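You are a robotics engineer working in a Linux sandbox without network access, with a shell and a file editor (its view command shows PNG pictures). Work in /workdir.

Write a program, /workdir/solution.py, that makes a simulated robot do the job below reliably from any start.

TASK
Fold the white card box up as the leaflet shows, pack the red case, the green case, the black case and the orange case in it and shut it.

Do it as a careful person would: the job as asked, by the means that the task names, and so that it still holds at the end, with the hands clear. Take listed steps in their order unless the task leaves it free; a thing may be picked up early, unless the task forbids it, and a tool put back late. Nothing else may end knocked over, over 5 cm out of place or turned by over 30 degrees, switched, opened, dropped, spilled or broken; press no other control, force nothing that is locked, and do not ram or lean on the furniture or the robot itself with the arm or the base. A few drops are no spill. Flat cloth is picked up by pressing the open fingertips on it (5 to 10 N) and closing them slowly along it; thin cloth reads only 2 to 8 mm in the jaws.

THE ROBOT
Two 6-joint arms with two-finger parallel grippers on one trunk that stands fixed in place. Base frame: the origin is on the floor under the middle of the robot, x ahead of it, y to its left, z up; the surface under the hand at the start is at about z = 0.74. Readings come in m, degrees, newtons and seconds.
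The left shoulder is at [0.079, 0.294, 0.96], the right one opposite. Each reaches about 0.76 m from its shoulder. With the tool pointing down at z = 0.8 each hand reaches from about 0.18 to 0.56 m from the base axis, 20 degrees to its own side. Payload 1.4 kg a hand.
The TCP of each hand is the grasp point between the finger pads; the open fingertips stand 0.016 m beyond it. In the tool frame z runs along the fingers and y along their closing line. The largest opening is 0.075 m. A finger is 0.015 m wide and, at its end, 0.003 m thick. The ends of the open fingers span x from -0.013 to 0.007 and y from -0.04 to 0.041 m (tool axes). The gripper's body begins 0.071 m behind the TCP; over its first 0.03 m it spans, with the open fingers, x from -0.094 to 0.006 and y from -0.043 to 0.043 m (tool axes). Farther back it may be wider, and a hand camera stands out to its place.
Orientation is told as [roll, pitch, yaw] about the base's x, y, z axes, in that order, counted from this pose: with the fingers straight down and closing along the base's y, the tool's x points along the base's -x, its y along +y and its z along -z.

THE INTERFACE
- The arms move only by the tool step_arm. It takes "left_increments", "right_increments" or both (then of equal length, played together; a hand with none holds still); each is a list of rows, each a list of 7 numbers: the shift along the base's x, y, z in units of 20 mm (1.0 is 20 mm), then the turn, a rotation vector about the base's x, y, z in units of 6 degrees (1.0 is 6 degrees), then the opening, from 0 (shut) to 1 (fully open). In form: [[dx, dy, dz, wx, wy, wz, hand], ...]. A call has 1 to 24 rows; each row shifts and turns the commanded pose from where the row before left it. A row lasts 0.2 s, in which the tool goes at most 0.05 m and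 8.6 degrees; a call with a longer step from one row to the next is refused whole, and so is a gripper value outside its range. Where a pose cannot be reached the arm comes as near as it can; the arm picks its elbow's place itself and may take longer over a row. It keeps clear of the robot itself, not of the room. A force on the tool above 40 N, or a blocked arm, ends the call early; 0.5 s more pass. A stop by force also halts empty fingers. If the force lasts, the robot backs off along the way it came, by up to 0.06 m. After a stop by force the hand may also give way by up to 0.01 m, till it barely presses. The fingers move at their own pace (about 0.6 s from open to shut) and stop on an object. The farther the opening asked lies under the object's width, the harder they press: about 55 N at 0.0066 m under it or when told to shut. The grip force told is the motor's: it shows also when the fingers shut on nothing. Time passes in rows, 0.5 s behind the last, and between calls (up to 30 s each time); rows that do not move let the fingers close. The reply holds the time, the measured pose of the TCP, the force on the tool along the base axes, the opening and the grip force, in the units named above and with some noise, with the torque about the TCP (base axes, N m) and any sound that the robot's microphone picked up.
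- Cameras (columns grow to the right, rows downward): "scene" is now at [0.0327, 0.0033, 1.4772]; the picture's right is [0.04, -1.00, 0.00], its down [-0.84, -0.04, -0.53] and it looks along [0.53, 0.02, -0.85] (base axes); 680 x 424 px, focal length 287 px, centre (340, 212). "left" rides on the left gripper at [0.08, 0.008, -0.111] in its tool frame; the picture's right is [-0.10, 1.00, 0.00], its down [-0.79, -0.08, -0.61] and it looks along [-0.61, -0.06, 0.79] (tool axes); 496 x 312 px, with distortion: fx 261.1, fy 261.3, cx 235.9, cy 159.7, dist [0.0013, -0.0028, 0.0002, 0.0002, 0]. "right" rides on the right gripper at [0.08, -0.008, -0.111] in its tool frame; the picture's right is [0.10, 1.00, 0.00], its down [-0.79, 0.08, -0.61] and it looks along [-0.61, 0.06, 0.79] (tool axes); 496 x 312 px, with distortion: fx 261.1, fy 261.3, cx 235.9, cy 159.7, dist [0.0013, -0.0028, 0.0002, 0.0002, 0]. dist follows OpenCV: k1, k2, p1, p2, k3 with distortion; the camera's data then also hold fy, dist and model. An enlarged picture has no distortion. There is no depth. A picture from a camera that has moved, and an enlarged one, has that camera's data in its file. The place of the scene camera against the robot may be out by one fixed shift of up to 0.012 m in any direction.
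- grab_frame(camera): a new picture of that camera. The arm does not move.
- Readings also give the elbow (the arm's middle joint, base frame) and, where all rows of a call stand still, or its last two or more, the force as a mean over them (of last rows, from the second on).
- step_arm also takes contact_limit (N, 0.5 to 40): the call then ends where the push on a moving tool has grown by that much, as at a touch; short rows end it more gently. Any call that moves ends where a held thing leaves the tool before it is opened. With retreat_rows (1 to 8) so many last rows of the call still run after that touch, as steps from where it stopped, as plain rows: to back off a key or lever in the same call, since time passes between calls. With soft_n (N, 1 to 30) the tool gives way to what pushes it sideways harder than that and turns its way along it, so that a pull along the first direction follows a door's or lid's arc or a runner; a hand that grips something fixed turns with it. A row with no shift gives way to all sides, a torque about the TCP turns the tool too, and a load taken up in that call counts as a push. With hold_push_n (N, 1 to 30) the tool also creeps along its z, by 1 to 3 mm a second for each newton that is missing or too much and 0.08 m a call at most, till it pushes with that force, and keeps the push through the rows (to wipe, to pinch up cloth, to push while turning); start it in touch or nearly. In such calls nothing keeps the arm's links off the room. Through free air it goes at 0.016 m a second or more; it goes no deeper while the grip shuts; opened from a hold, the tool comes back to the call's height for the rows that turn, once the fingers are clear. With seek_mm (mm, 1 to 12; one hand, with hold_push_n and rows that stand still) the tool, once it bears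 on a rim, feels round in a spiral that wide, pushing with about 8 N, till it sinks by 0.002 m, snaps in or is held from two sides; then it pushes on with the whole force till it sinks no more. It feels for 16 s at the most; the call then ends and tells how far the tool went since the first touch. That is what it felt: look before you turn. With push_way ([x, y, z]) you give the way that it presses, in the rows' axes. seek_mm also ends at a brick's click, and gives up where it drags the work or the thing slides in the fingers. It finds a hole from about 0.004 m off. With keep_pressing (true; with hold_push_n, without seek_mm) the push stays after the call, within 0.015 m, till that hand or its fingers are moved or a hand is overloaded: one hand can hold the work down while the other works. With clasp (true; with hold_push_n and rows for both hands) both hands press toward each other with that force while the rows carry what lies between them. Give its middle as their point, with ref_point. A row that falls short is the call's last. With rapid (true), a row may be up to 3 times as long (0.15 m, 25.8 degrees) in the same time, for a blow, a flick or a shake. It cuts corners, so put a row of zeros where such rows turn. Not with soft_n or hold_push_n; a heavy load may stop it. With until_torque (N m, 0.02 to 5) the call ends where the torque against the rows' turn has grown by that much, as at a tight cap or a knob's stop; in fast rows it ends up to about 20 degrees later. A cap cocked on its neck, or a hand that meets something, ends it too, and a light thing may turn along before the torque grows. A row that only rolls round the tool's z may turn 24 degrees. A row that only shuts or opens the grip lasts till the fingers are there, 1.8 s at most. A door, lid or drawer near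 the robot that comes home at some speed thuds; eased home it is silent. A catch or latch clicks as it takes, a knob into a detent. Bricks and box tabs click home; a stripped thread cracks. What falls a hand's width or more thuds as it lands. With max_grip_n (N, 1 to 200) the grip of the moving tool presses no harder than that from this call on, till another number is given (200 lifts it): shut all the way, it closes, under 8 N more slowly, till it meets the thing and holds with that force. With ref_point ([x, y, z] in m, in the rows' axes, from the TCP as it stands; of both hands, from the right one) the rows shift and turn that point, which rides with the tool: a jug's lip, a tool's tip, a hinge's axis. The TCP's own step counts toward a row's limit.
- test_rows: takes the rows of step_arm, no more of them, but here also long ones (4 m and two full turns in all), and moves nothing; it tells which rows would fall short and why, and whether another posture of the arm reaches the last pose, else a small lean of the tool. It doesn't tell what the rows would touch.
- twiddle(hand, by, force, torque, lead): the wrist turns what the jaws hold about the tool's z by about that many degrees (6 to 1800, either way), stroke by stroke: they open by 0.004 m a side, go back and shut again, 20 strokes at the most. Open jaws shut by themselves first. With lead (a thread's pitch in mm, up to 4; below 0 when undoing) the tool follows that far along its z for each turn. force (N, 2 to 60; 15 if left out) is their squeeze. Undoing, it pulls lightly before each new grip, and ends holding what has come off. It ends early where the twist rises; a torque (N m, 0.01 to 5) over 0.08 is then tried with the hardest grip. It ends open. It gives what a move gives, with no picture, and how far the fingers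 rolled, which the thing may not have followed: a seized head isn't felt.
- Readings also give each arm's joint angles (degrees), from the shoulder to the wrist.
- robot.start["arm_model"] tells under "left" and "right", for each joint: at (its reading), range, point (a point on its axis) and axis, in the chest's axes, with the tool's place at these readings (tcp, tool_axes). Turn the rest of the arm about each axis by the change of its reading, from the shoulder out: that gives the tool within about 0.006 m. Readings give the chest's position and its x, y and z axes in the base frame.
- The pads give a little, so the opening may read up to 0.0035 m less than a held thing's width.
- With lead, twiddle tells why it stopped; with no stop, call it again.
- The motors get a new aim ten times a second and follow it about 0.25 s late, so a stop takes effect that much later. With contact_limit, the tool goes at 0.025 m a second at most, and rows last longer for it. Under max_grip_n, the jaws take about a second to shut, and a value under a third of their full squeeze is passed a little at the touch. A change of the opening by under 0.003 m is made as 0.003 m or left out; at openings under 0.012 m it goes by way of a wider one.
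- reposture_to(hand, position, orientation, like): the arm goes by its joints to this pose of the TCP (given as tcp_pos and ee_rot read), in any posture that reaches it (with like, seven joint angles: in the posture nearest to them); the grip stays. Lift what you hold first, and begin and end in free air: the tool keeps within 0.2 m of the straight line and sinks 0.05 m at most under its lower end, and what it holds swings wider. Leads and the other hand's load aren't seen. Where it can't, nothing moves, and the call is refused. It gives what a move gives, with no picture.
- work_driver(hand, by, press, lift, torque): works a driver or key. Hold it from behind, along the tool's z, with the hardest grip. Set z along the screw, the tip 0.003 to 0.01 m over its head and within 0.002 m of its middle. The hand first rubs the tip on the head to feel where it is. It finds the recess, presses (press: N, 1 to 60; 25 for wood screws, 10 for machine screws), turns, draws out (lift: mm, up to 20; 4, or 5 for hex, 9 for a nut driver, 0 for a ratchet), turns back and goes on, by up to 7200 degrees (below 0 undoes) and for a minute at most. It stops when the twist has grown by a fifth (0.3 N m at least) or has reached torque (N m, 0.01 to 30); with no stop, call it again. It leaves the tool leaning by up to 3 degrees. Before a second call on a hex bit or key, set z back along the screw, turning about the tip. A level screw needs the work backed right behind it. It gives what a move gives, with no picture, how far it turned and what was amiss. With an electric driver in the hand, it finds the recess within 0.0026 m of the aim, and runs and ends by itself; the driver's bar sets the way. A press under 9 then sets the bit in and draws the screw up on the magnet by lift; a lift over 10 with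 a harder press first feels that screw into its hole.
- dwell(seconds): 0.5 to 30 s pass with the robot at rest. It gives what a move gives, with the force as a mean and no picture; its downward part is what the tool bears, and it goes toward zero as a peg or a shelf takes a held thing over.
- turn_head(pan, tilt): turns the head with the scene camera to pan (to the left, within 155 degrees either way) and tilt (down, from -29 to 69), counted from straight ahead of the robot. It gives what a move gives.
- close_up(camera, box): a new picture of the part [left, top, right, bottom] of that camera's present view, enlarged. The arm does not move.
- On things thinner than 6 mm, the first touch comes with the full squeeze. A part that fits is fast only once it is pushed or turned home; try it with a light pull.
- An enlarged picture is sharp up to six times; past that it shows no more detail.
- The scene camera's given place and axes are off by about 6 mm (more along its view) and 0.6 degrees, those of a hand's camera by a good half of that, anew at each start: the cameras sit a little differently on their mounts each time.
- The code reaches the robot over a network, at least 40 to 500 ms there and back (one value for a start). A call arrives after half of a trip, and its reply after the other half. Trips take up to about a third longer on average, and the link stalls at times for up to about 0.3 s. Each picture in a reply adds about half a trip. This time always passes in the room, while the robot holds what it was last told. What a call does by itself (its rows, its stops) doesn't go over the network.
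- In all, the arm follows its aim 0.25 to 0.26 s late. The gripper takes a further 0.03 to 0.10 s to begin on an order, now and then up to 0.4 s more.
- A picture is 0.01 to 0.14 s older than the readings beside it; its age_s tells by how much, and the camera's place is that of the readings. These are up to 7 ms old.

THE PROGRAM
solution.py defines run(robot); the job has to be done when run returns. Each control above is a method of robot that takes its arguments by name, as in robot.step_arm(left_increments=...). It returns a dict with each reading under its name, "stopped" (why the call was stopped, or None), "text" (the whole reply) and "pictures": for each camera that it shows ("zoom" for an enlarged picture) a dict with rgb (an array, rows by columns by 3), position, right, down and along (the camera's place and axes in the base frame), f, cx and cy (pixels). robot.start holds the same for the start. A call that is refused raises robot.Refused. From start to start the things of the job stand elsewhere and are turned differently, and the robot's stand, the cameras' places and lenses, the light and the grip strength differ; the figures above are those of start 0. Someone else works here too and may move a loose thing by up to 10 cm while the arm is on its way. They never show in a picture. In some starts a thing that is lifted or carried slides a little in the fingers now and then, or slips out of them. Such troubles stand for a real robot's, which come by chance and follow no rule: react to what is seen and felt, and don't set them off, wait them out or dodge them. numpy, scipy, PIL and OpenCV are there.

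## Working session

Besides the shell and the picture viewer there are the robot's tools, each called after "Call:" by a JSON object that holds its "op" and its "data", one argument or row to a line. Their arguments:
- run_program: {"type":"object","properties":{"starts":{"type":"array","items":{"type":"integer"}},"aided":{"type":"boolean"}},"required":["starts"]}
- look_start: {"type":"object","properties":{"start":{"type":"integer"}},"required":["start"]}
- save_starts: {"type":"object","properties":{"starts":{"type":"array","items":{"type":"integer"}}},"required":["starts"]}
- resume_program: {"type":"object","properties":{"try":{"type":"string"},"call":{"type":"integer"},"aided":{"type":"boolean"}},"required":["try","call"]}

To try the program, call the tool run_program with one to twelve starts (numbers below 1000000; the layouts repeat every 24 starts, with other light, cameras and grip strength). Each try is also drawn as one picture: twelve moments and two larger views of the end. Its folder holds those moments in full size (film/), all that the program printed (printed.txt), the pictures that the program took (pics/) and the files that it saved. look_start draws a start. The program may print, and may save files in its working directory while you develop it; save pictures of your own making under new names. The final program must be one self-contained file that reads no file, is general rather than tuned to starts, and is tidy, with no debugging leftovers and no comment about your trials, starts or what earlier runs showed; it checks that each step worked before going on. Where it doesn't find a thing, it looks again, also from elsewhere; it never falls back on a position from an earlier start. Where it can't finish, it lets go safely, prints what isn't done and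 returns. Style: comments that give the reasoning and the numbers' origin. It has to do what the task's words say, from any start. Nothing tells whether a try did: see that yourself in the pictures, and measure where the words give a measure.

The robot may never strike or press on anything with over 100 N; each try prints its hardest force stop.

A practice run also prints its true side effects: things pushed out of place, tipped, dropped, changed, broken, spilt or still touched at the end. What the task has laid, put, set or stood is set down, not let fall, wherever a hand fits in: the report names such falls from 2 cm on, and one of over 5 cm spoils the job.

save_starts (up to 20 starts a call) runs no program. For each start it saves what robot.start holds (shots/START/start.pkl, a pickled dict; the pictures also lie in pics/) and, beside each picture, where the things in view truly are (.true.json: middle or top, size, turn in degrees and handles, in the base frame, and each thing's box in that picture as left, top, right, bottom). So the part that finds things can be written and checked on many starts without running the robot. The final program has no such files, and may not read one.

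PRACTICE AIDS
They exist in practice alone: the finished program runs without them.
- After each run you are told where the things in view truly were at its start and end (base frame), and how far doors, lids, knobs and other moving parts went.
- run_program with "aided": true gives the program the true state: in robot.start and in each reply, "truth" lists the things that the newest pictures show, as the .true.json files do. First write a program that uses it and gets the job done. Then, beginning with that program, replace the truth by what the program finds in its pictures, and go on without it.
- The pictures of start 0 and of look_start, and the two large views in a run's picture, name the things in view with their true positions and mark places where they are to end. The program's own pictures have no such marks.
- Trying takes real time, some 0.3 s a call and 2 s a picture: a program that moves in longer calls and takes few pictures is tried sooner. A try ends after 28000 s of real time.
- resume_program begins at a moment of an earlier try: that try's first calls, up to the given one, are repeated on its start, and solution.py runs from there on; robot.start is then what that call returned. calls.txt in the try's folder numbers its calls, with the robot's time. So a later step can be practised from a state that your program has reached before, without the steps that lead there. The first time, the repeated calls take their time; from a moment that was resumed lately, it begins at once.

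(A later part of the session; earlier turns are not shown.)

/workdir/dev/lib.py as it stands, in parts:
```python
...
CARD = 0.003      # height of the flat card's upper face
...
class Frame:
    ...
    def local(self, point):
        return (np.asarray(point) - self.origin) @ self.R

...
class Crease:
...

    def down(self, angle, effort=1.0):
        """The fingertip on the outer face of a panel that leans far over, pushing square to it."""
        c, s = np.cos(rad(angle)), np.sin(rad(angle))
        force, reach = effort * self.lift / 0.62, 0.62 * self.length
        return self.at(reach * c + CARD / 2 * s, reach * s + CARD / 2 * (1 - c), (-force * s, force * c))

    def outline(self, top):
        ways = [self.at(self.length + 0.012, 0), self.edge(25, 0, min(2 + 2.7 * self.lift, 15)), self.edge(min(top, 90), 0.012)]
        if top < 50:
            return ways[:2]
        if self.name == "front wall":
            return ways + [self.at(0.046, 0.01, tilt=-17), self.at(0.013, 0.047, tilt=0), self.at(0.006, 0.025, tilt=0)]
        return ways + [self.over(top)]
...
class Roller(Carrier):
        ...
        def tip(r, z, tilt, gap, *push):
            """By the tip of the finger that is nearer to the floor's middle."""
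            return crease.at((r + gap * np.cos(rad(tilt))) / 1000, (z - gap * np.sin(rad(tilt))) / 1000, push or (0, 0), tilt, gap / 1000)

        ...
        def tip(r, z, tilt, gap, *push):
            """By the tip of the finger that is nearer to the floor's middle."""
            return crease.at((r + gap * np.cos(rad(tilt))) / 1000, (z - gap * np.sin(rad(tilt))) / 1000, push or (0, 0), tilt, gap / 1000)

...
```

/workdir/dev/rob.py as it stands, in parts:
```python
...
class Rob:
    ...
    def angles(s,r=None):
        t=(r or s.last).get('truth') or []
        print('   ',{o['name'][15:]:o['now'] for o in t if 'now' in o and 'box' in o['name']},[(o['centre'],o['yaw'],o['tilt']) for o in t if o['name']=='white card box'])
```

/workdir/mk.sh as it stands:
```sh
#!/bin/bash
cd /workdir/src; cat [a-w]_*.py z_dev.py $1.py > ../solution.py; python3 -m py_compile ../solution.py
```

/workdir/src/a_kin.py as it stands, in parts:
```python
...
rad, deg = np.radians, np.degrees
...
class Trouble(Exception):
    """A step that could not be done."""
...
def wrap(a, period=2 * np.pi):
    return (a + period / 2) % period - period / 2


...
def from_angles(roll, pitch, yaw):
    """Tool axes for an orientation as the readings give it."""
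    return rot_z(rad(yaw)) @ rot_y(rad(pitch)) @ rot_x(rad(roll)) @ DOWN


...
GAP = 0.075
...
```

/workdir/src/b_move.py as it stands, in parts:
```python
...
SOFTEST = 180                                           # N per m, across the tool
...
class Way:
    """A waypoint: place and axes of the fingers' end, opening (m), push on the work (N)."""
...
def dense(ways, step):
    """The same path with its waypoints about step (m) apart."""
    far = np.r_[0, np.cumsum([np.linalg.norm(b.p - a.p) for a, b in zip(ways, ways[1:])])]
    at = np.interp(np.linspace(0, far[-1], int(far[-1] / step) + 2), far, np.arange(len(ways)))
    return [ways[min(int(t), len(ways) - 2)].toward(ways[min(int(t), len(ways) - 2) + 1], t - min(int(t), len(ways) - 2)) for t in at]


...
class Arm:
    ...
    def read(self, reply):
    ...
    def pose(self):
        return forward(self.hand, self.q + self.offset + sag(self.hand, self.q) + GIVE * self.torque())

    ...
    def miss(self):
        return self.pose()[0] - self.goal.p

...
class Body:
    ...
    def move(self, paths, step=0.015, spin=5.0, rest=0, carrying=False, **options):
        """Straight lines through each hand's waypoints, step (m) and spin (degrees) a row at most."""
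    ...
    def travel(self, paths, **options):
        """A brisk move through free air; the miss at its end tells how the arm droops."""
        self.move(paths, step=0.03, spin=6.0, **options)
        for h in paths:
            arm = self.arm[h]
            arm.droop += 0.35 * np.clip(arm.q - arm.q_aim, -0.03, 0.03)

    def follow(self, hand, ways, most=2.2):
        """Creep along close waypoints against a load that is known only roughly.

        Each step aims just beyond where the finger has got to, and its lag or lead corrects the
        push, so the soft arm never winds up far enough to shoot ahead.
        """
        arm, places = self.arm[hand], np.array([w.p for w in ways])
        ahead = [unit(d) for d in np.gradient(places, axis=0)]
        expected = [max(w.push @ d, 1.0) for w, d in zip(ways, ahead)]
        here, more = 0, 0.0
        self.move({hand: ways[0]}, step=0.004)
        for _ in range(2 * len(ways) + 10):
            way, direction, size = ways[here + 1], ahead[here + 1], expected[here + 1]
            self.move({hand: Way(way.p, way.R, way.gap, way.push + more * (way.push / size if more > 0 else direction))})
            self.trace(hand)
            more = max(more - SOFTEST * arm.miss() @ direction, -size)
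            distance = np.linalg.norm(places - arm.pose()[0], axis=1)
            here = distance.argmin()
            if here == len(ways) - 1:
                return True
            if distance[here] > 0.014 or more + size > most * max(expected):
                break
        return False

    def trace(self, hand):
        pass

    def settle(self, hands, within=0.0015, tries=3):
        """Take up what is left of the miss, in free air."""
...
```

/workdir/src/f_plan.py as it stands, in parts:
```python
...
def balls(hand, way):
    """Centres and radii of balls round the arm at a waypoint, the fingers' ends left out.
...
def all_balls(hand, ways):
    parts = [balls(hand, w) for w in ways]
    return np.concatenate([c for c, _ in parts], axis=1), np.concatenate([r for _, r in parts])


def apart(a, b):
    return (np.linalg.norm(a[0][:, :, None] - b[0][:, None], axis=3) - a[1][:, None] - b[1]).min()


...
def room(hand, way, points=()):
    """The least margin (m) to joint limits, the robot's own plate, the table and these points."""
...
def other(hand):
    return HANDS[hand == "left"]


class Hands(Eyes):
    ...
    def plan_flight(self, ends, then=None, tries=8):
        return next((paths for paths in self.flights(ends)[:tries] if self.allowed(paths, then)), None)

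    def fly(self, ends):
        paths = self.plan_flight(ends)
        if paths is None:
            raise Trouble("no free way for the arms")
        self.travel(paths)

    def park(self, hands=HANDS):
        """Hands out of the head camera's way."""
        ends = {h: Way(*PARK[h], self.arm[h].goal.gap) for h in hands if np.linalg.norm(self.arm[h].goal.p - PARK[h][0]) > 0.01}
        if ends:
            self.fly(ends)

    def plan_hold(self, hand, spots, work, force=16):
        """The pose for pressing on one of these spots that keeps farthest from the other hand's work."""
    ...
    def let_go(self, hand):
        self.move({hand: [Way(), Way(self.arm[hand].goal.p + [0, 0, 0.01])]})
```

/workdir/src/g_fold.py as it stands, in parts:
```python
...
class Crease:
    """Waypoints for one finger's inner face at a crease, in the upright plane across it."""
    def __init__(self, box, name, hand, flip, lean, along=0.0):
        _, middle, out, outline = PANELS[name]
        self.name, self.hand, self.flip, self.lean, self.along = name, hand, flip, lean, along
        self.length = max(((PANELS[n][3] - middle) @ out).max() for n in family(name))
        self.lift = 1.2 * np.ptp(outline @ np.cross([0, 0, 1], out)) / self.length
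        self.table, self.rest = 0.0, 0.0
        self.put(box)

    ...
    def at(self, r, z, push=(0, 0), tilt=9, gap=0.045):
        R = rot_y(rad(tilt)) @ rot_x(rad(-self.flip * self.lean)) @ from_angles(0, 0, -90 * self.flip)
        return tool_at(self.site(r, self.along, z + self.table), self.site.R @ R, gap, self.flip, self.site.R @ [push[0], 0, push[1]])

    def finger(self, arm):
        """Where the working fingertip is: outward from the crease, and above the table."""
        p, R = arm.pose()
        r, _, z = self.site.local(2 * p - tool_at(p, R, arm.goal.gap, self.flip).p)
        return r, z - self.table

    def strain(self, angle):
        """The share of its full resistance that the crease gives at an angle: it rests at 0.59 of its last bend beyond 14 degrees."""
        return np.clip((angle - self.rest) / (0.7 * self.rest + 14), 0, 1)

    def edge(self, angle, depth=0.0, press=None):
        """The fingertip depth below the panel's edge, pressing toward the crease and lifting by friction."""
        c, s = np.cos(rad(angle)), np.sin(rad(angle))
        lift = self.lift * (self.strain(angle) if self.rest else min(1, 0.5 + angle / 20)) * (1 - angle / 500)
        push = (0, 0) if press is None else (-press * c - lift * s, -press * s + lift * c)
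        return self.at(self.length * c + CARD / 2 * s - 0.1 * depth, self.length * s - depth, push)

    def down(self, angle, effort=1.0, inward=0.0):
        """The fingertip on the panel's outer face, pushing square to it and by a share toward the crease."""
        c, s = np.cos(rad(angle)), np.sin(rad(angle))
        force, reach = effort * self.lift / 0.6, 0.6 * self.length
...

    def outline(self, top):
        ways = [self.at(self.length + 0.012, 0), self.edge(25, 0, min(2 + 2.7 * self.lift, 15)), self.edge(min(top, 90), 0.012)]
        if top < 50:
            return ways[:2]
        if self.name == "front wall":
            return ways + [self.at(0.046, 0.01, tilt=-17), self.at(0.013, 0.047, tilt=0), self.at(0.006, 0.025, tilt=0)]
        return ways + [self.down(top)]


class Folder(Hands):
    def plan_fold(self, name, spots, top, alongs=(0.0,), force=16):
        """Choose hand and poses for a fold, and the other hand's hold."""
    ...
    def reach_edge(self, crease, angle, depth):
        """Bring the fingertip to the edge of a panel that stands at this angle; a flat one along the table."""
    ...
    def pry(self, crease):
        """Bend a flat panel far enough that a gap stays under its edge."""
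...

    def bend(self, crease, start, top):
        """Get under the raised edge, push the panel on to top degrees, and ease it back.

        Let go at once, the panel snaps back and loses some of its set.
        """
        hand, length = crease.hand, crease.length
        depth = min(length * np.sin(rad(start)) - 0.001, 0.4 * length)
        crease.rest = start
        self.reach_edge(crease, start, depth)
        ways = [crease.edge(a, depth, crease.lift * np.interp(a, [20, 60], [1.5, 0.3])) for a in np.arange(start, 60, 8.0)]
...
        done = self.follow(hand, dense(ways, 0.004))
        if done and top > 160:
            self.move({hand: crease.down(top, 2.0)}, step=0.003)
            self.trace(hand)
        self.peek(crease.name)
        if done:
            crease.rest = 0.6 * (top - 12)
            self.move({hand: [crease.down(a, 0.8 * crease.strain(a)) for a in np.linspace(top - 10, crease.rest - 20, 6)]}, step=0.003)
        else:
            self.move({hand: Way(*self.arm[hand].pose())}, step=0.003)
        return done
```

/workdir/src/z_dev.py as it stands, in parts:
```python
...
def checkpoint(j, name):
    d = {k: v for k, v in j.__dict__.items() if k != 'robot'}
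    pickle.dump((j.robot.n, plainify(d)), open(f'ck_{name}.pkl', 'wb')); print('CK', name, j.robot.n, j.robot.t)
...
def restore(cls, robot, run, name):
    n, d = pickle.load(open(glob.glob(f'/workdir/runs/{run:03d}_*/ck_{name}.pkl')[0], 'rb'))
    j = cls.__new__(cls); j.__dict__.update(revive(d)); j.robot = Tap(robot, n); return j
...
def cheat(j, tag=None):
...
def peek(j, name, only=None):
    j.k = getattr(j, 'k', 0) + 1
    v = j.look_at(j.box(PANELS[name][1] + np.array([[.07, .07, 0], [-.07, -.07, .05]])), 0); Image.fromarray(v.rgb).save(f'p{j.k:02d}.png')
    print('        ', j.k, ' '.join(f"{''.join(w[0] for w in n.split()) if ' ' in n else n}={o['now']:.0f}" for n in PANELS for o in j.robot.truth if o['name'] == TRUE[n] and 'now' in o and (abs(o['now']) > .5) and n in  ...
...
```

Call:
{"op": "resume_program", "data": {
  "try": "071_start11",
  "call": 333,
  "aided": true
}}

```text
start 11: the program ran to its end; ended at 869 s after 110 calls; force stops 0; side effects: none; picture: runs/078_start11/film.png
truly, at the start (base frame, m): white card box middle [0.408, -0.022, 0.741], turned -95.0 degrees; red case middle [0.374, 0.252, 0.749], turned 41.0 degrees; white card box inside top [0.41, -0.022, 0.743], turned -95.0 degrees; green case middle [0.328, 0.166, 0.749], turned -9.0 degrees; black case middle [0.371, -0.205, 0.749], turned 134.0 degrees; orange case middle [0.516, -0.233, 0.749], turned -113.0 degrees; white card box left front ear middle [0.332, 0.093, 0.741], turned to -0.0 degrees (shut 90.0, open 0.0); white card box left side middle [0.417, 0.086, 0.741], turned to 0.0 degrees (shut 90.0, open 0.0); white card box wall top middle [0.3, -0.013, 0.741], turned to -0.0 degrees (shut 90.0, open 0.0); white card box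 right front ear middle [0.315, -0.123, 0.741], turned to -0.0 degrees (shut 90.0, open 0.0); white card box front wall middle [0.325, -0.015, 0.741], turned to -0.0 degrees (shut 90.0, open 0.0); white card box inner wall middle [0.276, -0.011, 0.741], turned to 0.0 degrees (shut 90.0, open 0.0); white card box right side middle [0.4, -0.13, 0.741], turned to 0.0 degrees (shut 90.0, open 0.0); white card box left back ear middle [0.499, 0.079, 0.741], turned to 0.0 degrees (shut 90.0, open 0.0); slim brass core middle [0.34, -0.33, 0.751], turned -90.0 degrees; white card box back wall middle [0.491, -0.028, 0.741], turned to -0.0 degrees (shut 90.0, open 0.0)
truly, at the end (base frame, m): white card box middle [0.357, 0.029, 0.742], turned -1.0 degrees; red case middle [0.408, 0.354, 0.749], turned -1.0 degrees; white card box inside top [0.357, 0.031, 0.743], turned -1.0 degrees; green case middle [0.329, 0.357, 0.749], turned -1.0 degrees; black case middle [0.269, -0.268, 0.749], turned -1.0 degrees; orange case middle [0.516, -0.233, 0.749], turned -113.0 degrees; stout brass core middle [0.34, -0.39, 0.751], turned -90.0 degrees; slim brass core middle [0.34, -0.33, 0.751], turned -90.0 degrees; pressure plate middle [0.325, -0.5, 0.744], turned -90.0 degrees; white card box lid flap middle [0.36, 0.255, 0.757], turned to 61.1 degrees (shut 90.0, open 0.0); yellow mould half middle [0.43, -0.36, 0.748], turned -90.0 degrees; white card box left lid wing middle [0.269, 0.194, 0.755], turned to 55.9 degrees (shut 90.0, open 0.0); mould clamp middle [0.46, -0.5, 0.776], turned -90.0 degrees; thumb nut middle [0.34, -0.615, 0.747], turned -90.0 degrees; white card box lid middle [0.359, 0.19, 0.742], turned to 0.1 degrees (shut 90.0, open 0.0); brass sprue bush middle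 [0.52, -0.36, 0.762], turned -90.0 degrees
truly, parts that move: white card box left front ear turns from 90 (shut) to 0 (open) degrees: -0 at the start, -0 to -0 on the way, -0 at the end; white card box left side turns from 90 (shut) to 0 (open) degrees: 0 at the start, 0 to 88.6 on the way, 88.6 at the end; white card box wall top turns from 90 (shut) to 0 (open) degrees: -0 at the start, -0 to 81.5 on the way, 81.5 at the end; white card box right front ear turns from 90 (shut) to 0 (open) degrees: -0 at the start, -0 to -0 on the way, -0 at the end; white card box front wall turns from 90 (shut) to 0 (open) degrees: -0 at the start, -0 to 89.4 on the way, 89.4 at the end; white card box inner wall turns from 90 (shut) to 0 (open) degrees: 0 at the start, 0 to 97.4 on the way, 97.4 at the end; white card box right side turns from 90 (shut) to 0 (open) degrees: 0 at the start, 0 to 88.5 on the way, 88.5 at the end; white card box left back ear turns from 90 (shut) to 0 (open) degrees: 0 at the start, 0 to 88.1 on the way, 88.1 at the end
left 1 0 [ 17.   2. 161.   9.  94. 110.] [-0.6 -0.6 22.2]
         1 flap=6 lw=11 rw=2
         2 flap=6 lw=56 rw=2
False
         3 flap=6 lw=56 rw=2
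> left wing 756 (0.3611, 0.0338, 90.3 deg) 0 ls=90 lfe=90 rs=90 rfe=90 rbe=79 fw=90 wt=90 iw=90 lbe=80 flap=6 lw=56 rw=2
left -1 0 [  7.  51.  81.  58.  89. 100.] [ 0.2 -3.6 25.1]
         4 flap=6 lw=56 rw=14
  [33.  3.] [-5.3 -0.5] [ 7. -1. -0.]  [31.  8.] [-6.2  0. ] [ 7. -0.  0.]  [29. 12.] [-5.9  0.5] [ 8. -0. -0.]  [27. 14.] [-5.4  0.6] [ 6. -0. -0.]  [24. 16.] [-5.   0.5] [ 6.  0. -0.]  [20. 20.] [-4.7  0.5] [7. 0. 1.]  [17. 21.] [-3.8  0.6] [ 4. -0.  1.]  [ 6. 24.] [-5.  -0.3] [ 5. -0. -1.]  [-4. 23.] [-5.4 -1.3] [ 4. -1.  2.]  [-6. 22.] [-2.9 -2.8] [2. 1. 2.]  [-6. 22.] [-3.2 -2.9] [3. 0. 2.]  [-6. 22.] [-3.6 -3. ] [ 4. -1.  2.]  [-12.  19.] [-3.4 -3.5] [4. 1. 2.]  [-17.  16.] [-2.7 -4. ] [3. 0. 3.]  [-19.  14.] [-1.7 -4.2] [2. 1. 4.]  [-20.  11.] [-0.7 -4.4] [-0.  1.  4.]  [-22.   3.] [ -0.8 -11.6] [ 1.  0. 13.]         5 flap=6 lw=56 rw=172
True
         6 flap=6 lw=56 rw=94
> right wing 819 (0.3611, 0.0338, 90.3 deg) 0 ls=90 lfe=90 rs=90 rfe=90 rbe=79 fw=90 wt=90 iw=90 lbe=80 flap=6 lw=56 rw=95
left 1 0 [  1.  33. 114.  33.  82.   3.] [-2.1 -1.9 24.3]
         7 flap=14 lw=56 rw=94
         8 flap=117 lw=56 rw=94
True
         9 flap=61 lw=56 rw=94
> flap 869 (0.3611, 0.0328, 89.3 deg) 0 ls=90 lfe=90 rs=90 rfe=90 rbe=79 fw=90 wt=90 iw=90 lbe=80 flap=61 lw=56 rw=95
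CK flap 443 868.7
```

```bash
cd /workdir && python3 - <<'E'
p='src/g_fold.py'; s=open(p).read()
s=s.replace("ways += [crease.down(a, crease.strain(a), np.interp(a, [90, 130], [0.35, 0.1])) for a in np.linspace(max(start, 80), min(top, 160), 9)]",
"ways += [crease.down(a, crease.strain(a) * np.interp(a, [85, 115], [0.75, 1]), np.interp(a, [90, 130], [0.3, 0.1]))\n                 for a in np.linspace(max(start, 80), min(top, 164), 9)]")
s=s.replace("self.move({hand: crease.down(top, 2.0)}, step=0.003)","self.move({hand: crease.down(top, 1.6)}, step=0.0015)")
s=s.replace("        done = self.follow(hand, dense(ways, 0.004))","        self.crease = crease\n        done = self.follow(hand, dense(ways, 0.004))")
open(p,'w').write(s)
p='src/z_dev.py'; s=open(p).read()
s+='''
def log(*a):
    with open('log.txt', 'a') as f: print(*a, file=f)
def ctrace(j, h):
    c = j.crease; a = j.arm[h]
    log(' ', c.name, h[0], (np.array(c.finger(a)) * 1000).round(), 'aim', (c.site.local(a.goal.p)[::2] * 1000).round(), 'push', (a.goal.push @ c.site.R)[::2].round(1), 'F', (a.force @ c.site.R).round())
'''
open(p,'w').write(s)
E
cat > src/x1.py <<'E'
def run(robot):
    j = restore(Closer, robot, 71, 'ears'); j.k = 0; j.only = ('back wall', 'lid', 'flap', 'left wing', 'right wing')
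    for name, spots, top in (('left wing', [(.135, -0.03), (.135, 0), (.17, -.03)], 176), ('right wing', [(.135, 0.03), (.135, 0), (.17, .03)], 176), ('flap', [(.13, 0), (.13, .04), (.13, -.04)], 90)):
        if name == 'left wing':
            c = Crease(j.box, name, 'left', 1, 0)
            _, hold = j.plan_hold('right', spots, c.outline(135), 22)
        else:
            score, c, hold = j.plan_fold(name, spots, 135, force=22)
        j.hold(other(c.hand), hold, c.at(c.length + .012, .010))
        j.pry(c); j.peek(name)
        j.trace = lambda h: ctrace(j, h)
        print(j.bend(c, 10, top))
        j.peek(name); del j.trace
        j.let_go(other(c.hand)); j.angles[name] = 95; j.park(); cheat(j, name)
    checkpoint(j, 'flap')
E
./mk.sh x1 && echo ok
```

```text
ok
```

Call:
{"op": "resume_program", "data": {
  "try": "071_start11",
  "call": 333,
  "aided": true
}}

```text
start 11: the program crashed; ended at 884 s after 127 calls; force stops 0; side effects: none; picture: runs/079_start11/film.png
truly, at the start (base frame, m): white card box middle [0.408, -0.022, 0.741], turned -95.0 degrees; red case middle [0.374, 0.252, 0.749], turned 41.0 degrees; white card box inside top [0.41, -0.022, 0.743], turned -95.0 degrees; green case middle [0.328, 0.166, 0.749], turned -9.0 degrees; black case middle [0.371, -0.205, 0.749], turned 134.0 degrees; orange case middle [0.516, -0.233, 0.749], turned -113.0 degrees; white card box left front ear middle [0.332, 0.093, 0.741], turned to -0.0 degrees (shut 90.0, open 0.0); white card box left side middle [0.417, 0.086, 0.741], turned to 0.0 degrees (shut 90.0, open 0.0); white card box wall top middle [0.3, -0.013, 0.741], turned to -0.0 degrees (shut 90.0, open 0.0); white card box right front ear middle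 [0.315, -0.123, 0.741], turned to -0.0 degrees (shut 90.0, open 0.0); white card box front wall middle [0.325, -0.015, 0.741], turned to -0.0 degrees (shut 90.0, open 0.0); white card box inner wall middle [0.276, -0.011, 0.741], turned to 0.0 degrees (shut 90.0, open 0.0); white card box right side middle [0.4, -0.13, 0.741], turned to 0.0 degrees (shut 90.0, open 0.0); white card box left back ear middle [0.499, 0.079, 0.741], turned to 0.0 degrees (shut 90.0, open 0.0); slim brass core middle [0.34, -0.33, 0.751], turned -90.0 degrees; white card box back wall middle [0.491, -0.028, 0.741], turned to -0.0 degrees (shut 90.0, open 0.0)
truly, at the end (base frame, m): white card box middle [0.356, 0.028, 0.742], turned 0.0 degrees; red case middle [0.408, 0.354, 0.749], turned -1.0 degrees; white card box inside top [0.356, 0.03, 0.743], turned 0.0 degrees; green case middle [0.329, 0.357, 0.749], turned -1.0 degrees; black case middle [0.269, -0.268, 0.749], turned -1.0 degrees; orange case middle [0.516, -0.233, 0.749], turned -113.0 degrees; stout brass core middle [0.34, -0.39, 0.751], turned -90.0 degrees; slim brass core middle [0.34, -0.33, 0.751], turned -90.0 degrees; pressure plate middle [0.325, -0.5, 0.744], turned -90.0 degrees; white card box lid flap middle [0.356, 0.258, 0.754], turned to 46.7 degrees (shut 90.0, open 0.0); yellow mould half middle [0.43, -0.36, 0.748], turned -90.0 degrees; white card box left lid wing middle [0.275, 0.192, 0.757], turned to 91.4 degrees (shut 90.0, open 0.0); mould clamp middle [0.46, -0.5, 0.776], turned -90.0 degrees; thumb nut middle [0.34, -0.615, 0.747], turned -90.0 degrees; white card box lid middle [0.356, 0.189, 0.742], turned to 0.1 degrees (shut 90.0, open 0.0); brass sprue bush middle [0.52, -0.36, 0.762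], turned -90.0 degrees
truly, parts that move: white card box left front ear turns from 90 (shut) to 0 (open) degrees: -0 at the start, -0 to 89.5 on the way, 89.5 at the end; white card box left side turns from 90 (shut) to 0 (open) degrees: 0 at the start, 0 to 88.6 on the way, 88.6 at the end; white card box wall top turns from 90 (shut) to 0 (open) degrees: -0 at the start, -0 to 81.5 on the way, 81.5 at the end; white card box right front ear turns from 90 (shut) to 0 (open) degrees: -0 at the start, -0 to -0 on the way, -0 at the end; white card box front wall turns from 90 (shut) to 0 (open) degrees: -0 at the start, -0 to 89.4 on the way, 89.4 at the end; white card box inner wall turns from 90 (shut) to 0 (open) degrees: 0 at the start, 0 to 97.4 on the way, 97.4 at the end; white card box right side turns from 90 (shut) to 0 (open) degrees: 0 at the start, 0 to 88.5 on the way, 88.5 at the end; white card box left back ear turns from 90 (shut) to 0 (open) degrees: 0 at the start, 0 to 88.1 on the way, 88.1 at the end
         1 flap=6 lw=14 rw=2
         2 flap=6 lw=172 rw=2
True
         3 flap=6 lw=91 rw=2
> left wing 767 (0.3621, 0.0338, 89.3 deg) 0 ls=90 lfe=90 rs=90 rfe=90 rbe=79 fw=90 wt=90 iw=90 lbe=80 flap=6 lw=91 rw=2
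         4 flap=6 lw=91 rw=17
         5 flap=6 lw=91 rw=86
True
         6 flap=6 lw=91 rw=74
> right wing 834 (0.3611, 0.0338, 90.3 deg) 0 ls=90 lfe=90 rs=90 rfe=90 rbe=79 fw=90 wt=90 iw=90 lbe=80 flap=6 lw=91 rw=95
         7 flap=13 lw=91 rw=74
         8 flap=93 lw=91 rw=74
True
         9 flap=51 lw=91 rw=74
> flap 884 (0.3601, 0.0318, 90.3 deg) 0 ls=90 lfe=90 rs=90 rfe=90 rbe=79 fw=90 wt=90 iw=90 lbe=80 flap=47 lw=91 rw=95
Traceback (most recent call last):
  File "solution.py", line 1401, in run
    checkpoint(j, 'flap')
    ~~~~~~~~~~^^^^^^^^^^^
  File "solution.py", line 1316, in checkpoint
    pickle.dump((j.robot.n, plainify(d)), open(f'ck_{name}.pkl', 'wb')); print('CK', name, j.robot.n, j.robot.t)
    ~~~~~~~~~~~^^^^^^^^^^^^^^^^^^^^^^^^^^^^^^^^^^^^^^^^^^^^^^^^^^^^^^^^
_pickle.PicklingError: Can't pickle <class '<run_path>.Crease'>: import of module '<run_path>' failed
```

```bash
cd /workdir; grep -n "right wing" runs/079_start11/log.txt | cut -c1-120
```

```text
23:  right wing l [29.  5.] aim [10.  9.] push [-5.3 -0.5] F [ 6. -1. -0.]
24:  right wing l [28.  7.] aim [ 9. 13.] push [-5.2 -0.2] F [ 5.  1. -0.]
25:  right wing l [26. 11.] aim [ 8. 16.] push [-5.   0.2] F [ 6. -1. -1.]
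26:  right wing l [24. 14.] aim [ 6. 19.] push [-4.5  0.2] F [ 7. -1. -1.]
27:  right wing l [23. 14.] aim [ 3. 22.] push [-3.8 -0.1] F [ 5. -1. -2.]
28:  right wing l [20. 17.] aim [ 1. 25.] push [-3.3  0. ] F [ 6. -0. -2.]
29:  right wing l [17. 19.] aim [-2. 27.] push [-2.8  0.2] F [ 3. -1. -1.]
30:  right wing l [14. 22.] aim [-9. 27.] push [-3.   0.2] F [ 5. -0.  0.]
31:  right wing l [11. 23.] aim [-13.  26.] push [-3.5 -0.1] F [ 5. -0.  0.]
32:  right wing l [11. 24.] aim [-13.  26.] push [-4.  -0.2] F [ 5. -0. -1.]
33:  right wing l [ 7. 24.] aim [-13.  26.] push [-4.3 -0.2] F [3. 2. 1.]
34:  right wing l [ 0. 24.] aim [-21.  26.] push [-4.4 -1.4] F [ 6. -1.  1.]
35:  right wing l [-4. 23.] aim [-24.  26.] push [-4.4 -2.1] F [ 5. -1.  1.]
36:  right wing l [-12.  22.] aim [-28.  25.] push [-4.1 -2.8] F [ 4. -1.  2.]
37:  right wing l [-13.  19.] aim [-35.  22.] push [-2.5 -3.2] F [ 4. -0.  3.]
38:  right wing l [-10.  16.] aim [-38.  19.] push [-2.  -3.8] F [4. 1. 2.]
39:  right wing l [-9. 16.] aim [-38.  19.] push [-2.5 -4.4] F [3. 0. 4.]
40:  right wing l [-8. 16.] aim [-35.  22.] push [-4.  -4.4] F [4. 0. 0.]
41:  right wing l [-9. 16.] aim [-35.  22.] push [-4.2 -4.7] F [ 3. -0. -1.]
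42:  right wing l [-10.  16.] aim [-35.  22.] push [-4.4 -4.9] F [ 4. -1.  0.]
43:  right wing l [-16.  12.] aim [-38.  19.] push [-3.5 -5.7] F [ 4. -2.  2.]
44:  right wing l [-18.   8.] aim [-41.  13.] push [-1.1 -6.2] F [0. 1. 4.]
45:  right wing l [-3.  1.] aim [-43.   9.] push [-0.6 -9.2] F [3. 0. 3.]
```

```bash
cd /workdir && python3 - <<'E'
p='src/g_fold.py'; s=open(p).read()
a=s.index('    def bend(self')
s=s[:a]+'''    def bend(self, crease, start, top):
        """Get under the raised edge, push the panel on to top degrees, and ease it back.

        Let go at once, the panel snaps back and loses some of its set.
        """
        hand, length = crease.hand, crease.length
        depth = min(length * np.sin(rad(start)) - 0.001, 0.35 * length)
        crease.rest = start

        def lifting(angle):
            return crease.edge(angle, depth, crease.lift * np.interp(angle, [20, 60], [1.5, 0.3]))

        self.reach_edge(crease, start, depth)
        if start < 25:
            self.move({hand: lifting(start)}, step=0.004)
            crease.shift += np.clip(crease.finger(self.arm[hand])[0] - length * np.cos(rad(start + 5)), -0.006, 0.006)
        ways = [lifting(a) for a in np.arange(start, 60, 8.0)]
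        ways += [crease.down(a, crease.strain(a) * np.interp(a, [85, 115], [0.85, 1]))
                 for a in np.linspace(max(start, 80), min(top, 164), 9)]
        self.crease = crease
        done = self.follow(hand, dense(ways, 0.004))
        if done and top > 164:
            self.move({hand: crease.down(top, 1.7)}, step=0.0015)
            self.trace(hand)
        self.peek(crease.name)
        if done:
            crease.rest = 0.6 * (top - 12)
            self.move({hand: [crease.down(a, 0.8 * crease.strain(a)) for a in np.linspace(top - 10, crease.rest - 20, 6)]}, step=0.003)
        else:
            self.move({hand: Way(*self.arm[hand].pose())}, step=0.003)
        return done
'''
a=s.index('    def down(self'); b=s.index('    def outline(self')
s=s[:a]+'''    def down(self, angle, effort=1.0):
        """The fingertip on the panel's outer face, pushing about square to it.

        The push leans toward the crease while the panel is upright, so that the finger gets a
        deeper hold, and away from it later, so that the finger doesn't slide off backward.
        """
        c, s = np.cos(rad(angle)), np.sin(rad(angle))
        force, reach = effort * self.lift / 0.66, 0.66 * self.length
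        inward = np.interp(angle, [90, 120, 160], [0.25, 0, -0.25])
        return self.at(reach * c + CARD / 2 * s, reach * s + CARD / 2 * (1 - c), force * np.array([-s - inward * c, c - inward * s]))

'''+s[b:]
s=s.replace("self.table, self.rest = 0.0, 0.0","self.table, self.shift, self.rest = 0.0, 0.0, 0.0")
s=s.replace("self.site(r, self.along, z + self.table)","self.site(r + self.shift, self.along, z + self.table)")
s=s.replace("return r, z - self.table","return r - self.shift, z - self.table")
open(p,'w').write(s)
p='src/z_dev.py'; s=open(p).read()
s=s.replace("if k != 'robot'}","if k not in ('robot', 'crease', 'trace', 'send')}")
s=s.replace("'aim', (c.site.local(a.goal.p)[::2] * 1000).round(),","'miss', (a.miss() @ c.site.R * 1000)[::2].round(), 'shift', round(c.shift * 1000, 1), round(c.table * 1000, 1),")
open(p,'w').write(s)
E
./mk.sh x1 && echo ok
```

```text
ok
```

Call:
{"op": "resume_program", "data": {
  "try": "071_start11",
  "call": 333,
  "aided": true
}}

```text
start 11: the program ran to its end; ended at 878 s after 120 calls; force stops 0; side effects: none; picture: runs/080_start11/film.png
truly, at the start (base frame, m): white card box middle [0.408, -0.022, 0.741], turned -95.0 degrees; red case middle [0.374, 0.252, 0.749], turned 41.0 degrees; white card box inside top [0.41, -0.022, 0.743], turned -95.0 degrees; green case middle [0.328, 0.166, 0.749], turned -9.0 degrees; black case middle [0.371, -0.205, 0.749], turned 134.0 degrees; orange case middle [0.516, -0.233, 0.749], turned -113.0 degrees; white card box left front ear middle [0.332, 0.093, 0.741], turned to -0.0 degrees (shut 90.0, open 0.0); white card box left side middle [0.417, 0.086, 0.741], turned to 0.0 degrees (shut 90.0, open 0.0); white card box wall top middle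 [0.3, -0.013, 0.741], turned to -0.0 degrees (shut 90.0, open 0.0); white card box right front ear middle [0.315, -0.123, 0.741], turned to -0.0 degrees (shut 90.0, open 0.0); white card box front wall middle [0.325, -0.015, 0.741], turned to -0.0 degrees (shut 90.0, open 0.0); white card box inner wall middle [0.276, -0.011, 0.741], turned to 0.0 degrees (shut 90.0, open 0.0); white card box right side middle [0.4, -0.13, 0.741], turned to 0.0 degrees (shut 90.0, open 0.0); white card box left back ear middle [0.499, 0.079, 0.741], turned to 0.0 degrees (shut 90.0, open 0.0); slim brass core middle [0.34, -0.33, 0.751], turned -90.0 degrees; white card box back wall middle [0.491, -0.028, 0.741], turned to -0.0 degrees (shut 90.0, open 0.0)
truly, at the end (base frame, m): white card box middle [0.357, 0.028, 0.742], turned 0.0 degrees; red case middle [0.408, 0.354, 0.749], turned -1.0 degrees; white card box inside top [0.357, 0.03, 0.743], turned 0.0 degrees; green case middle [0.329, 0.357, 0.749], turned -1.0 degrees; black case middle [0.269, -0.268, 0.749], turned -1.0 degrees; orange case middle [0.516, -0.233, 0.749], turned -113.0 degrees; stout brass core middle [0.34, -0.39, 0.751], turned -90.0 degrees; slim brass core middle [0.34, -0.33, 0.751], turned -90.0 degrees; pressure plate middle [0.325, -0.5, 0.744], turned -90.0 degrees; white card box lid flap middle [0.358, 0.258, 0.754], turned to 46.1 degrees (shut 90.0, open 0.0); yellow mould half middle [0.43, -0.36, 0.748], turned -90.0 degrees; white card box left lid wing middle [0.276, 0.193, 0.757], turned to 92.2 degrees (shut 90.0, open 0.0); mould clamp middle [0.46, -0.5, 0.776], turned -90.0 degrees; thumb nut middle [0.34, -0.615, 0.747], turned -90.0 degrees; white card box lid middle [0.358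, 0.19, 0.742], turned to 0.2 degrees (shut 90.0, open 0.0); brass sprue bush middle [0.52, -0.36, 0.762], turned -90.0 degrees
truly, parts that move: white card box left front ear turns from 90 (shut) to 0 (open) degrees: -0 at the start, -0 to -0 on the way, -0 at the end; white card box left side turns from 90 (shut) to 0 (open) degrees: 0 at the start, 0 to 88.6 on the way, 88.6 at the end; white card box wall top turns from 90 (shut) to 0 (open) degrees: -0 at the start, -0 to 81.5 on the way, 81.5 at the end; white card box right front ear turns from 90 (shut) to 0 (open) degrees: -0 at the start, -0 to -0 on the way, -0 at the end; white card box front wall turns from 90 (shut) to 0 (open) degrees: -0 at the start, -0 to 89.4 on the way, 89.4 at the end; white card box inner wall turns from 90 (shut) to 0 (open) degrees: 0 at the start, 0 to 97.4 on the way, 97.4 at the end; white card box right side turns from 90 (shut) to 0 (open) degrees: 0 at the start, 0 to 88.5 on the way, 88.5 at the end; white card box left back ear turns from 90 (shut) to 0 (open) degrees: 0 at the start, 0 to 88.1 on the way, 88.1 at the end
         1 flap=6 lw=14 rw=2
         2 flap=6 lw=172 rw=2
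True
         3 flap=6 lw=92 rw=2
> left wing 764 (0.3611, 0.0338, 89.3 deg) 0 ls=90 lfe=90 rs=90 rfe=90 rbe=79 fw=90 wt=90 iw=90 lbe=80 flap=6 lw=92 rw=2
         4 flap=6 lw=92 rw=15
         5 flap=6 lw=92 rw=172
True
         6 flap=6 lw=92 rw=94
> right wing 828 (0.3611, 0.0328, 90.3 deg) 0 ls=90 lfe=90 rs=90 rfe=90 rbe=79 fw=90 wt=90 iw=90 lbe=80 flap=6 lw=92 rw=95
         7 flap=18 lw=92 rw=94
         8 flap=90 lw=92 rw=94
True
         9 flap=48 lw=92 rw=94
> flap 878 (0.3611, 0.0318, 90.3 deg) 0 ls=90 lfe=90 rs=90 rfe=90 rbe=79 fw=90 wt=90 iw=90 lbe=80 flap=46 lw=92 rw=94
CK flap 453 878.0
```

```bash
cd /workdir && python3 - <<'E'
p='src/b_move.py'; s=open(p).read()
s=s.replace("def follow(self, hand, ways, most=2.2):","def follow(self, hand, ways, most=2.2, backing=None):")
s=s.replace('''            self.move({hand: Way(way.p, way.R, way.gap, way.push + more * (way.push / size if more > 0 else direction))})
''','''            goals = {hand: Way(way.p, way.R, way.gap, way.push + more * (way.push / size if more > 0 else direction))}
            if backing:
                goals.update(backing(goals[hand]))
            self.move(goals)
''')
open(p,'w').write(s)
E
cat > src/k_lid.py <<'E'


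# ---------------------------------------------------------------- the lid

LID, FLAP, HEIGHT = 0.112, 0.035, 0.0445


class Hinge(Crease):
    """The back wall and the lid as one chain, pushed by the fingers from behind."""

    TILT, REACH = 32, 0.06

    def __init__(self, box, hand, flip, lean, along):
        super().__init__(box, "back wall", hand, flip, lean, along)

    def at(self, r, z, push=(0, 0), gap=0.0):
        return super().at(r, z, push, self.TILT, gap)

    def raising(self, angle, press):
        """The push on the lid's far end; pressed toward the crease, the box doesn't tip."""
        c, s = np.cos(rad(angle)), np.sin(rad(angle))
        lift = 1.35 * min(angle / 14, 1)
        return -press * c - lift * s, -press * s + lift * c

    def under_flap(self, angle, press):
        """The fingers' face against the underside of the flap, with the lid raised by angle."""
        radius = 0.163 - 4e-6 * angle ** 2
        return self.at(radius * np.cos(rad(angle)), radius * np.sin(rad(angle)) + 0.004, self.raising(angle, press))

    def corner(self, angle, press):
        """The fingertip 10 mm under the lid's far corner, which is raised by angle about the back wall's crease."""
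        radius = 0.158 - 4e-6 * angle ** 2
        return self.at(radius * np.cos(rad(angle)) - 0.005, max(radius * np.sin(rad(angle)) - 0.01, 0.003), self.raising(angle, press))

    def on_lid(self, slope, gap=0.0, push=(0, 0)):
        """The leading fingertip on the lid, slope degrees open; the other one trails by gap."""
        c, s = np.cos(rad(slope)), np.sin(rad(slope))
        r, z = -self.REACH * c + CARD / 2 * s, HEIGHT + self.REACH * s + CARD / 2 * c
        push = np.add(push, (-np.interp(slope, [24, 45, 90], [0.9, 1.4, 3.1]), -3 * min(2 * c, 1)))
        return self.at(r + gap * np.cos(rad(self.TILT)), z - gap * np.sin(rad(self.TILT)), push, gap)

    def astride(self, slope, push=(0, 0)):
        """One fingertip on the lid and one behind the back wall."""
        gap = 0.066
        z = HEIGHT + CARD / 2 + (gap * np.cos(rad(self.TILT)) - CARD / 2) * np.tan(rad(slope))
        return self.at(CARD / 2, z - gap * np.sin(rad(self.TILT)), np.add(push, (0, -3)), gap)


class Tuck(Crease):
    """The shut fingers on the flap's outer face, from the front."""

    def __init__(self, box, hand, flip, lean, along):
        super().__init__(box, "front wall", hand, flip, lean, along)

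    def on_flap(self, slope, bend, off=0.0):
        """With the lid slope degrees open and the flap bent by bend; off is a distance from its face."""
        lever, c, s = 0.024, np.cos(rad(bend - slope)), np.sin(rad(bend - slope))
        r = LID * np.cos(rad(slope)) + lever * c + (CARD / 2 + off) * s - 0.123
        z = HEIGHT + LID * np.sin(rad(slope)) - lever * s + (CARD / 2 + off) * c
        force = 0.17 / lever * self.strain(bend)
        return self.at(r, z, (-force * s, -force * c), 35, 0.0)


class Closer(Roller):
    def paddles(self, hand, yaws, force):
        """Poses of the shut fingers with the end of their sloping edge on the top of the front wall."""
        for v, yaw, pitch, roll in product((-0.05, -0.025, 0, 0.025, 0.05), yaws, (28, 36), (-15, 0, 15)):
            R = self.box.R @ from_angles(roll, pitch, yaw)
            way = Way(self.box(-0.051, v, 0.046) - R @ [-0.006, 0, 0], R, 0.0, (0, 0, -force))
            if room(hand, way) > 0.004:
                yield way, 1e-4 * (abs(roll) + 0.3 * abs(wrap(yaw, 180))) + 0.2 * abs(v)

    def plan_lid(self, hand):
        options = []
        for flip, lean in product((1, -1), (0, 12, -12)):
            hinge = Hinge(self.box, hand, flip, lean, 0)
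            ways = [hinge.at(0.2, 0.05), hinge.under_flap(0, 3), hinge.corner(25, 3), hinge.on_lid(90), hinge.on_lid(40)]
            margin = min(*(room(hand, w) for w in ways + [hinge.astride(24, (-7, 0)), hinge.astride(0, (0, -6))]), 0.015)
            if margin > 0:
                busy = all_balls(hand, ways)
                for hold, cost in self.paddles(other(hand), (150, 165, 180, 195, 210), 24):
                    options.append((margin + min(apart(balls(other(hand), hold), busy), 0.04) - cost - 2e-4 * abs(lean), hinge, hold, ways))
        for _, hinge, hold, ways in sorted(options, key=lambda option: -option[0])[:10]:
            ends = {hand: ways[0], other(hand): Way(hold.p + [0, 0, 0.012], hold.R, 0.0)}
            paths = self.plan_flight(ends, {hand: ways, other(hand): [hold] * len(ways)}, 2)
            if paths:
                return hinge, hold, paths
        raise Trouble("no way to get at the lid")

    def raise_lid(self, hinge, hold, paths):
        hand = hinge.hand
        self.travel(paths)
        self.settle([other(hand)])
        self.move({other(hand): [Way(hold.p, hold.R), hold]}, step=0.005)
        self.move({hand: [hinge.at(0.195, 0.004), hinge.under_flap(0, 1.5)]}, step=0.008)
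        self.move({hand: [hinge.under_flap(a, 3) for a in (4, 10, 16, 22, 28)]}, step=0.008)
        self.trace(hand); self.peek('back wall')
        self.move({hand: [hinge.under_flap(15, 2), hinge.under_flap(6, 0), hinge.at(0.172, 0.004)]}, step=0.008)
        self.trace(hand); self.peek('back wall')
        self.move({hand: [hinge.at(0.155, 0.004, (-1.5, 0)), hinge.corner(8, 2), hinge.corner(12, 3.3), hinge.corner(17, 3.5)]}, step=0.006)
        self.trace(hand); self.peek('back wall')
        self.move({hand: [hinge.corner(23, 3.3), hinge.at(0.12, 0.062, (-2.3, 0)), hinge.at(0.09, 0.06, (-1.8, 0)), hinge.at(0.062, 0.058, (-2.2, 0)),
                          hinge.at(0.045, 0.08, (-2.2, 0)), hinge.at(0.02, 0.098, (-2.2, 0))]}, step=0.008)
        self.trace(hand); self.peek('back wall')
        self.move({hand: [hinge.on_lid(s) for s in (90, 75, 60, 50, 40)]}, step=0.006)
        self.trace(hand); self.peek('back wall')
        self.move({hand: hinge.on_lid(40, GAP)}, step=0.006)
        self.let_go(other(hand))
        away = self.arm[other(hand)].goal
        self.move({other(hand): Way(away.p + self.box.R @ [-0.06, 0, 0.02])})
        self.move({hand: [hinge.on_lid(24, GAP), hinge.astride(24, (-1, 0))]}, step=0.005)
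        self.trace(hand); self.peek('back wall')

    def tuck_in(self, hinge, tuck, bend):
        back, front = hinge.hand, tuck.hand
        outward, stiffen = hinge.site.R[:, 0], [0.0]

        def backing(way, slope=24):
            """The hand behind the box answers the push on the flap, and keeps its place."""
            stiffen[0] -= 0.7 * SOFTEST * self.arm[back].miss() @ outward
            return {back: hinge.astride(slope, (stiffen[0] - max(way.push @ outward, 1), 0))}

        self.fly({front: tuck.on_flap(24, tuck.rest, 0.015)})
        self.crease = tuck
        self.follow(front, dense([tuck.on_flap(24, a) for a in np.linspace(tuck.rest, bend, 8)], 0.003), backing=backing)
        self.trace(back); self.peek('back wall')
        low = tuck.on_flap(17, bend)
        low.push = self.arm[front].goal.push + [0, 0, -1]
        behind = backing(low, 14)
        behind[back].push += [0, 0, -2]
        self.move({front: low, **behind}, step=0.003)
        self.trace(front); self.trace(back); self.peek('back wall')
        self.move({front: Way(), back: hinge.astride(11, (-1, -2))}, step=0.003)
        self.move({front: Way(low.p - 0.03 * outward + [0, 0, 0.015])})
        self.trace(back); self.peek('back wall')
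        self.move({back: hinge.astride(0, (-1, -5))}, step=0.003)
        self.trace(back); self.peek('back wall')
E
cat > src/x1.py <<'E'
def run(robot):
    j = restore(Closer, robot, 80, 'flap'); j.k = 0; j.only = ('back wall', 'lid', 'flap', 'left wing', 'right wing')
    hinge, hold, paths = j.plan_lid('left')
    print(hinge.flip, hinge.lean, j.box.local(hold.p))
    j.raise_lid(hinge, hold, paths)
    j.angles.update({'back wall': 90, 'lid': 66})
    checkpoint(j, 'astride')
    opts = []
    for flip, lean in product((1, -1), (0, 12, -12)):
        t = Tuck(j.box, 'right', flip, lean, 0); t.rest = j.angles['flap']
        opts.append((min(room('right', t.on_flap(24, t.rest)), room('right', t.on_flap(17, 100)), .015) - 2e-4 * abs(lean), t))
    sc, t = max(opts, key=lambda o: o[0]); print(sc, t.flip, t.lean)
    j.tuck_in(hinge, t, 101)
    checkpoint(j, 'down')
    j.let_go('left'); j.move({'left': Way(j.arm['left'].goal.p + [0, 0.02, .06])}); j.peek('back wall')
    j.park(); cheat(j, 'end'); j.peek('back wall')
E
./mk.sh x1 && echo ok
```

```text
ok
```

Call:
{"op": "resume_program", "data": {
  "try": "080_start11",
  "call": 453,
  "aided": true
}}

```text
start 11: the program ran to its end; ended at 950 s after 44 calls; force stops 0; side effects: none; picture: runs/081_start11/film.png
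truly, at the start (base frame, m): white card box middle [0.408, -0.022, 0.741], turned -95.0 degrees; red case middle [0.374, 0.252, 0.749], turned 41.0 degrees; white card box inside top [0.41, -0.022, 0.743], turned -95.0 degrees; green case middle [0.328, 0.166, 0.749], turned -9.0 degrees; black case middle [0.371, -0.205, 0.749], turned 134.0 degrees; orange case middle [0.516, -0.233, 0.749], turned -113.0 degrees; white card box left front ear middle [0.332, 0.093, 0.741], turned to -0.0 degrees (shut 90.0, open 0.0); white card box left side middle [0.417, 0.086, 0.741], turned to 0.0 degrees (shut 90.0, open 0.0); white card box wall top middle [0.3, -0.013, 0.741], turned to -0.0 degrees (shut 90.0, open 0.0); white card box right front ear middle [0.315, -0.123, 0.741], turned to -0.0 degrees (shut 90.0, open 0.0); white card box front wall middle [0.325, -0.015, 0.741], turned to -0.0 degrees (shut 90.0, open 0.0); white card box inner wall middle [0.276, -0.011, 0.741], turned to 0.0 degrees (shut 90.0, open 0.0); white card box right side middle [0.4, -0.13, 0.741], turned to 0.0 degrees (shut 90.0, open 0.0); white card box left back ear middle [0.499, 0.079, 0.741], turned to 0.0 degrees (shut 90.0, open 0.0); slim brass core middle [0.34, -0.33, 0.751], turned -90.0 degrees; white card box back wall middle [0.491, -0.028, 0.741], turned to -0.0 degrees (shut 90.0, open 0.0)
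truly, at the end (base frame, m): white card box middle [0.357, 0.028, 0.741], turned 0.0 degrees; red case middle [0.408, 0.354, 0.749], turned -1.0 degrees; white card box inside top [0.357, 0.03, 0.743], turned 0.0 degrees; green case middle [0.329, 0.357, 0.749], turned -1.0 degrees; black case middle [0.269, -0.268, 0.749], turned -1.0 degrees; orange case middle [0.516, -0.233, 0.749], turned -113.0 degrees; stout brass core middle [0.34, -0.39, 0.751], turned -90.0 degrees; slim brass core middle [0.34, -0.33, 0.751], turned -90.0 degrees; pressure plate middle [0.325, -0.5, 0.744], turned -90.0 degrees; white card box lid flap middle [0.358, 0.25, 0.776], turned to 61.4 degrees (shut 90.0, open 0.0); yellow mould half middle [0.43, -0.36, 0.748], turned -90.0 degrees; white card box left lid wing middle [0.276, 0.189, 0.767], turned to 92.2 degrees (shut 90.0, open 0.0); mould clamp middle [0.46, -0.5, 0.776], turned -90.0 degrees; white card box lid middle [0.358, 0.188, 0.751], turned to 8.3 degrees (shut 90.0, open 0.0); thumb nut middle [0.34, -0.615, 0.747], turned -90.0 degrees; brass sprue bush middle [0.52, -0.36, 0.762], turned -90.0 degrees
truly, parts that move: white card box left front ear turns from 90 (shut) to 0 (open) degrees: -0 at the start, -0 to 89.8 on the way, 89.5 at the end; white card box left side turns from 90 (shut) to 0 (open) degrees: 0 at the start, 0 to 89.7 on the way, 89.7 at the end; white card box wall top turns from 90 (shut) to 0 (open) degrees: -0 at the start, -0 to 94.5 on the way, 93.5 at the end; white card box right front ear turns from 90 (shut) to 0 (open) degrees: -0 at the start, -0 to -0 on the way, -0 at the end; white card box front wall turns from 90 (shut) to 0 (open) degrees: -0 at the start, -0 to 90.1 on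 the way, 89.3 at the end; white card box inner wall turns from 90 (shut) to 0 (open) degrees: 0 at the start, 0 to 97.4 on the way, 85.6 at the end; white card box right side turns from 90 (shut) to 0 (open) degrees: 0 at the start, 0 to 89.7 on the way, 89.7 at the end; white card box left back ear turns from 90 (shut) to 0 (open) degrees: 0 at the start, 0 to 88.1 on the way, 88 at the end
1 0 [-0.05  0.    0.05]
    l [202.  -0.  79.] miss [-1. -0.  0.] push [-3.3  0.  -0.2] load [3.3 0.1 0.6] 0.0
         1 lid=15 flap=61 lw=92 rw=94
    l [236.   1.   4.] miss [3. 1. 0.] push [0. 0. 0.] load [1.4 0.2 1.6] 0.0
         2 flap=47 lw=92 rw=94
    l [217.  -0.  36.] miss [11. -0. -0.] push [-3.7  0.   0.3] load [7.7 0.2 3.4] 0.0
         3 lid=8 flap=78 lw=92 rw=94
    l [ 75.  -1. 104.] miss [-7. -1.  6.] push [-2.2  0.   0. ] load [1.3 0.1 1.4] 0.0
         4 bw=1 lid=8
    l [19.  2. 78.] miss [ 3.  2. -7.] push [-1.3  0.  -3. ] load [1.1 0.1 1.6] 0.0
         5 bw=1 lid=8
    l [40.  3. 47.] miss [ 5.  3. -6.] push [-1.  0. -3.] load [1.2 0.1 1.6] 66.6
         6 bw=1 lid=8
CK astride 475 922.5
0.015 -1 0
    r [-62.  -0.  78.] miss [ 0. -0. -2.] push [ 0.5 -0.  -0.9] load [-0.  -0.1  0.4] 0.0
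    r [-57.   1.  71.] miss [ 2.  1. -4.] push [ 2. -0. -2.] load [-0.3  0.   0.1] 0.0
    r [-48.  -0.  69.] miss [ 8. -0. -2.] push [ 3.5 -0.  -2.2] load [ 0.4 -0.1 -1.3] 0.0
    l [28. -1. 52.] miss [-7. -1. -0.] push [-4.1  0.  -3. ] load [1.6 0.2 0.5] 66.6
         7 bw=1 lid=8
    r [-44.   1.  50.] miss [ 6.  1. -3.] push [ 3.5 -0.  -3.2] load [-0.4 -0.   0.7] 0.0
    l [33.  4. 33.] miss [-2.  4. -9.] push [-3.3  0.  -5. ] load [0.1 0.3 0.2] 66.6
         8 bw=1 lid=8
    l [41.  5. 26.] miss [  6.   5. -13.] push [-1.  0. -5.] load [-0.5  0.3 -0.7] 66.6
         9 bw=1 lid=8
    l [45.  8. 17.] miss [ 10.   8. -11.] push [-1.  0. -8.] load [0.9 0.6 3.3] 66.2
         10 bw=1 lid=8 lw=92
CK down 489 938.6
         11 bw=1 lid=8
> end 950 (0.3611, 0.0318, 90.3 deg) 0 ls=90 lfe=90 rs=90 rfe=90 rbe=79 fw=90 wt=90 iw=90 bw=90 lbe=80 flap=61 lw=92 lid=8 rw=94
         12 lid=8 flap=61 lw=92 rw=94
```

```bash
cd /workdir && python3 - <<'E'
p='src/k_lid.py'; s=open(p).read()
s=s.replace('''        """The fingers' face against the underside of the flap, with the lid raised by angle."""
        radius = 0.163 - 4e-6 * angle ** 2
        return self.at(radius * np.cos(rad(angle)), radius * np.sin(rad(angle)) + 0.004, self.raising(angle, press))
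''','''        """The fingers against the underside of the flap, with the creases of back wall and lid both bent by angle."""
        r, z = sum(length * np.array([np.cos(a), np.sin(a)]) for length, a in ((0.043, rad(angle)), (LID, rad(2 * angle))))
        return self.at(r + np.interp(angle, [0, 12], [0.008, 0.002]), z + 0.004, self.raising(1.7 * angle, press))
''')
s=s.replace("for a in (4, 10, 16, 22, 28)]}","for a in (2, 6, 11, 16, 21, 26)]}")
s=s.replace("[hinge.under_flap(15, 2), hinge.under_flap(6, 0), hinge.at(0.172, 0.004)]","[hinge.under_flap(18, 2), hinge.under_flap(10, 0), hinge.at(0.172, 0.025), hinge.at(0.172, 0.004)]")
open(p,'w').write(s)
E
./mk.sh x1 && echo ok
```

```text
ok
```

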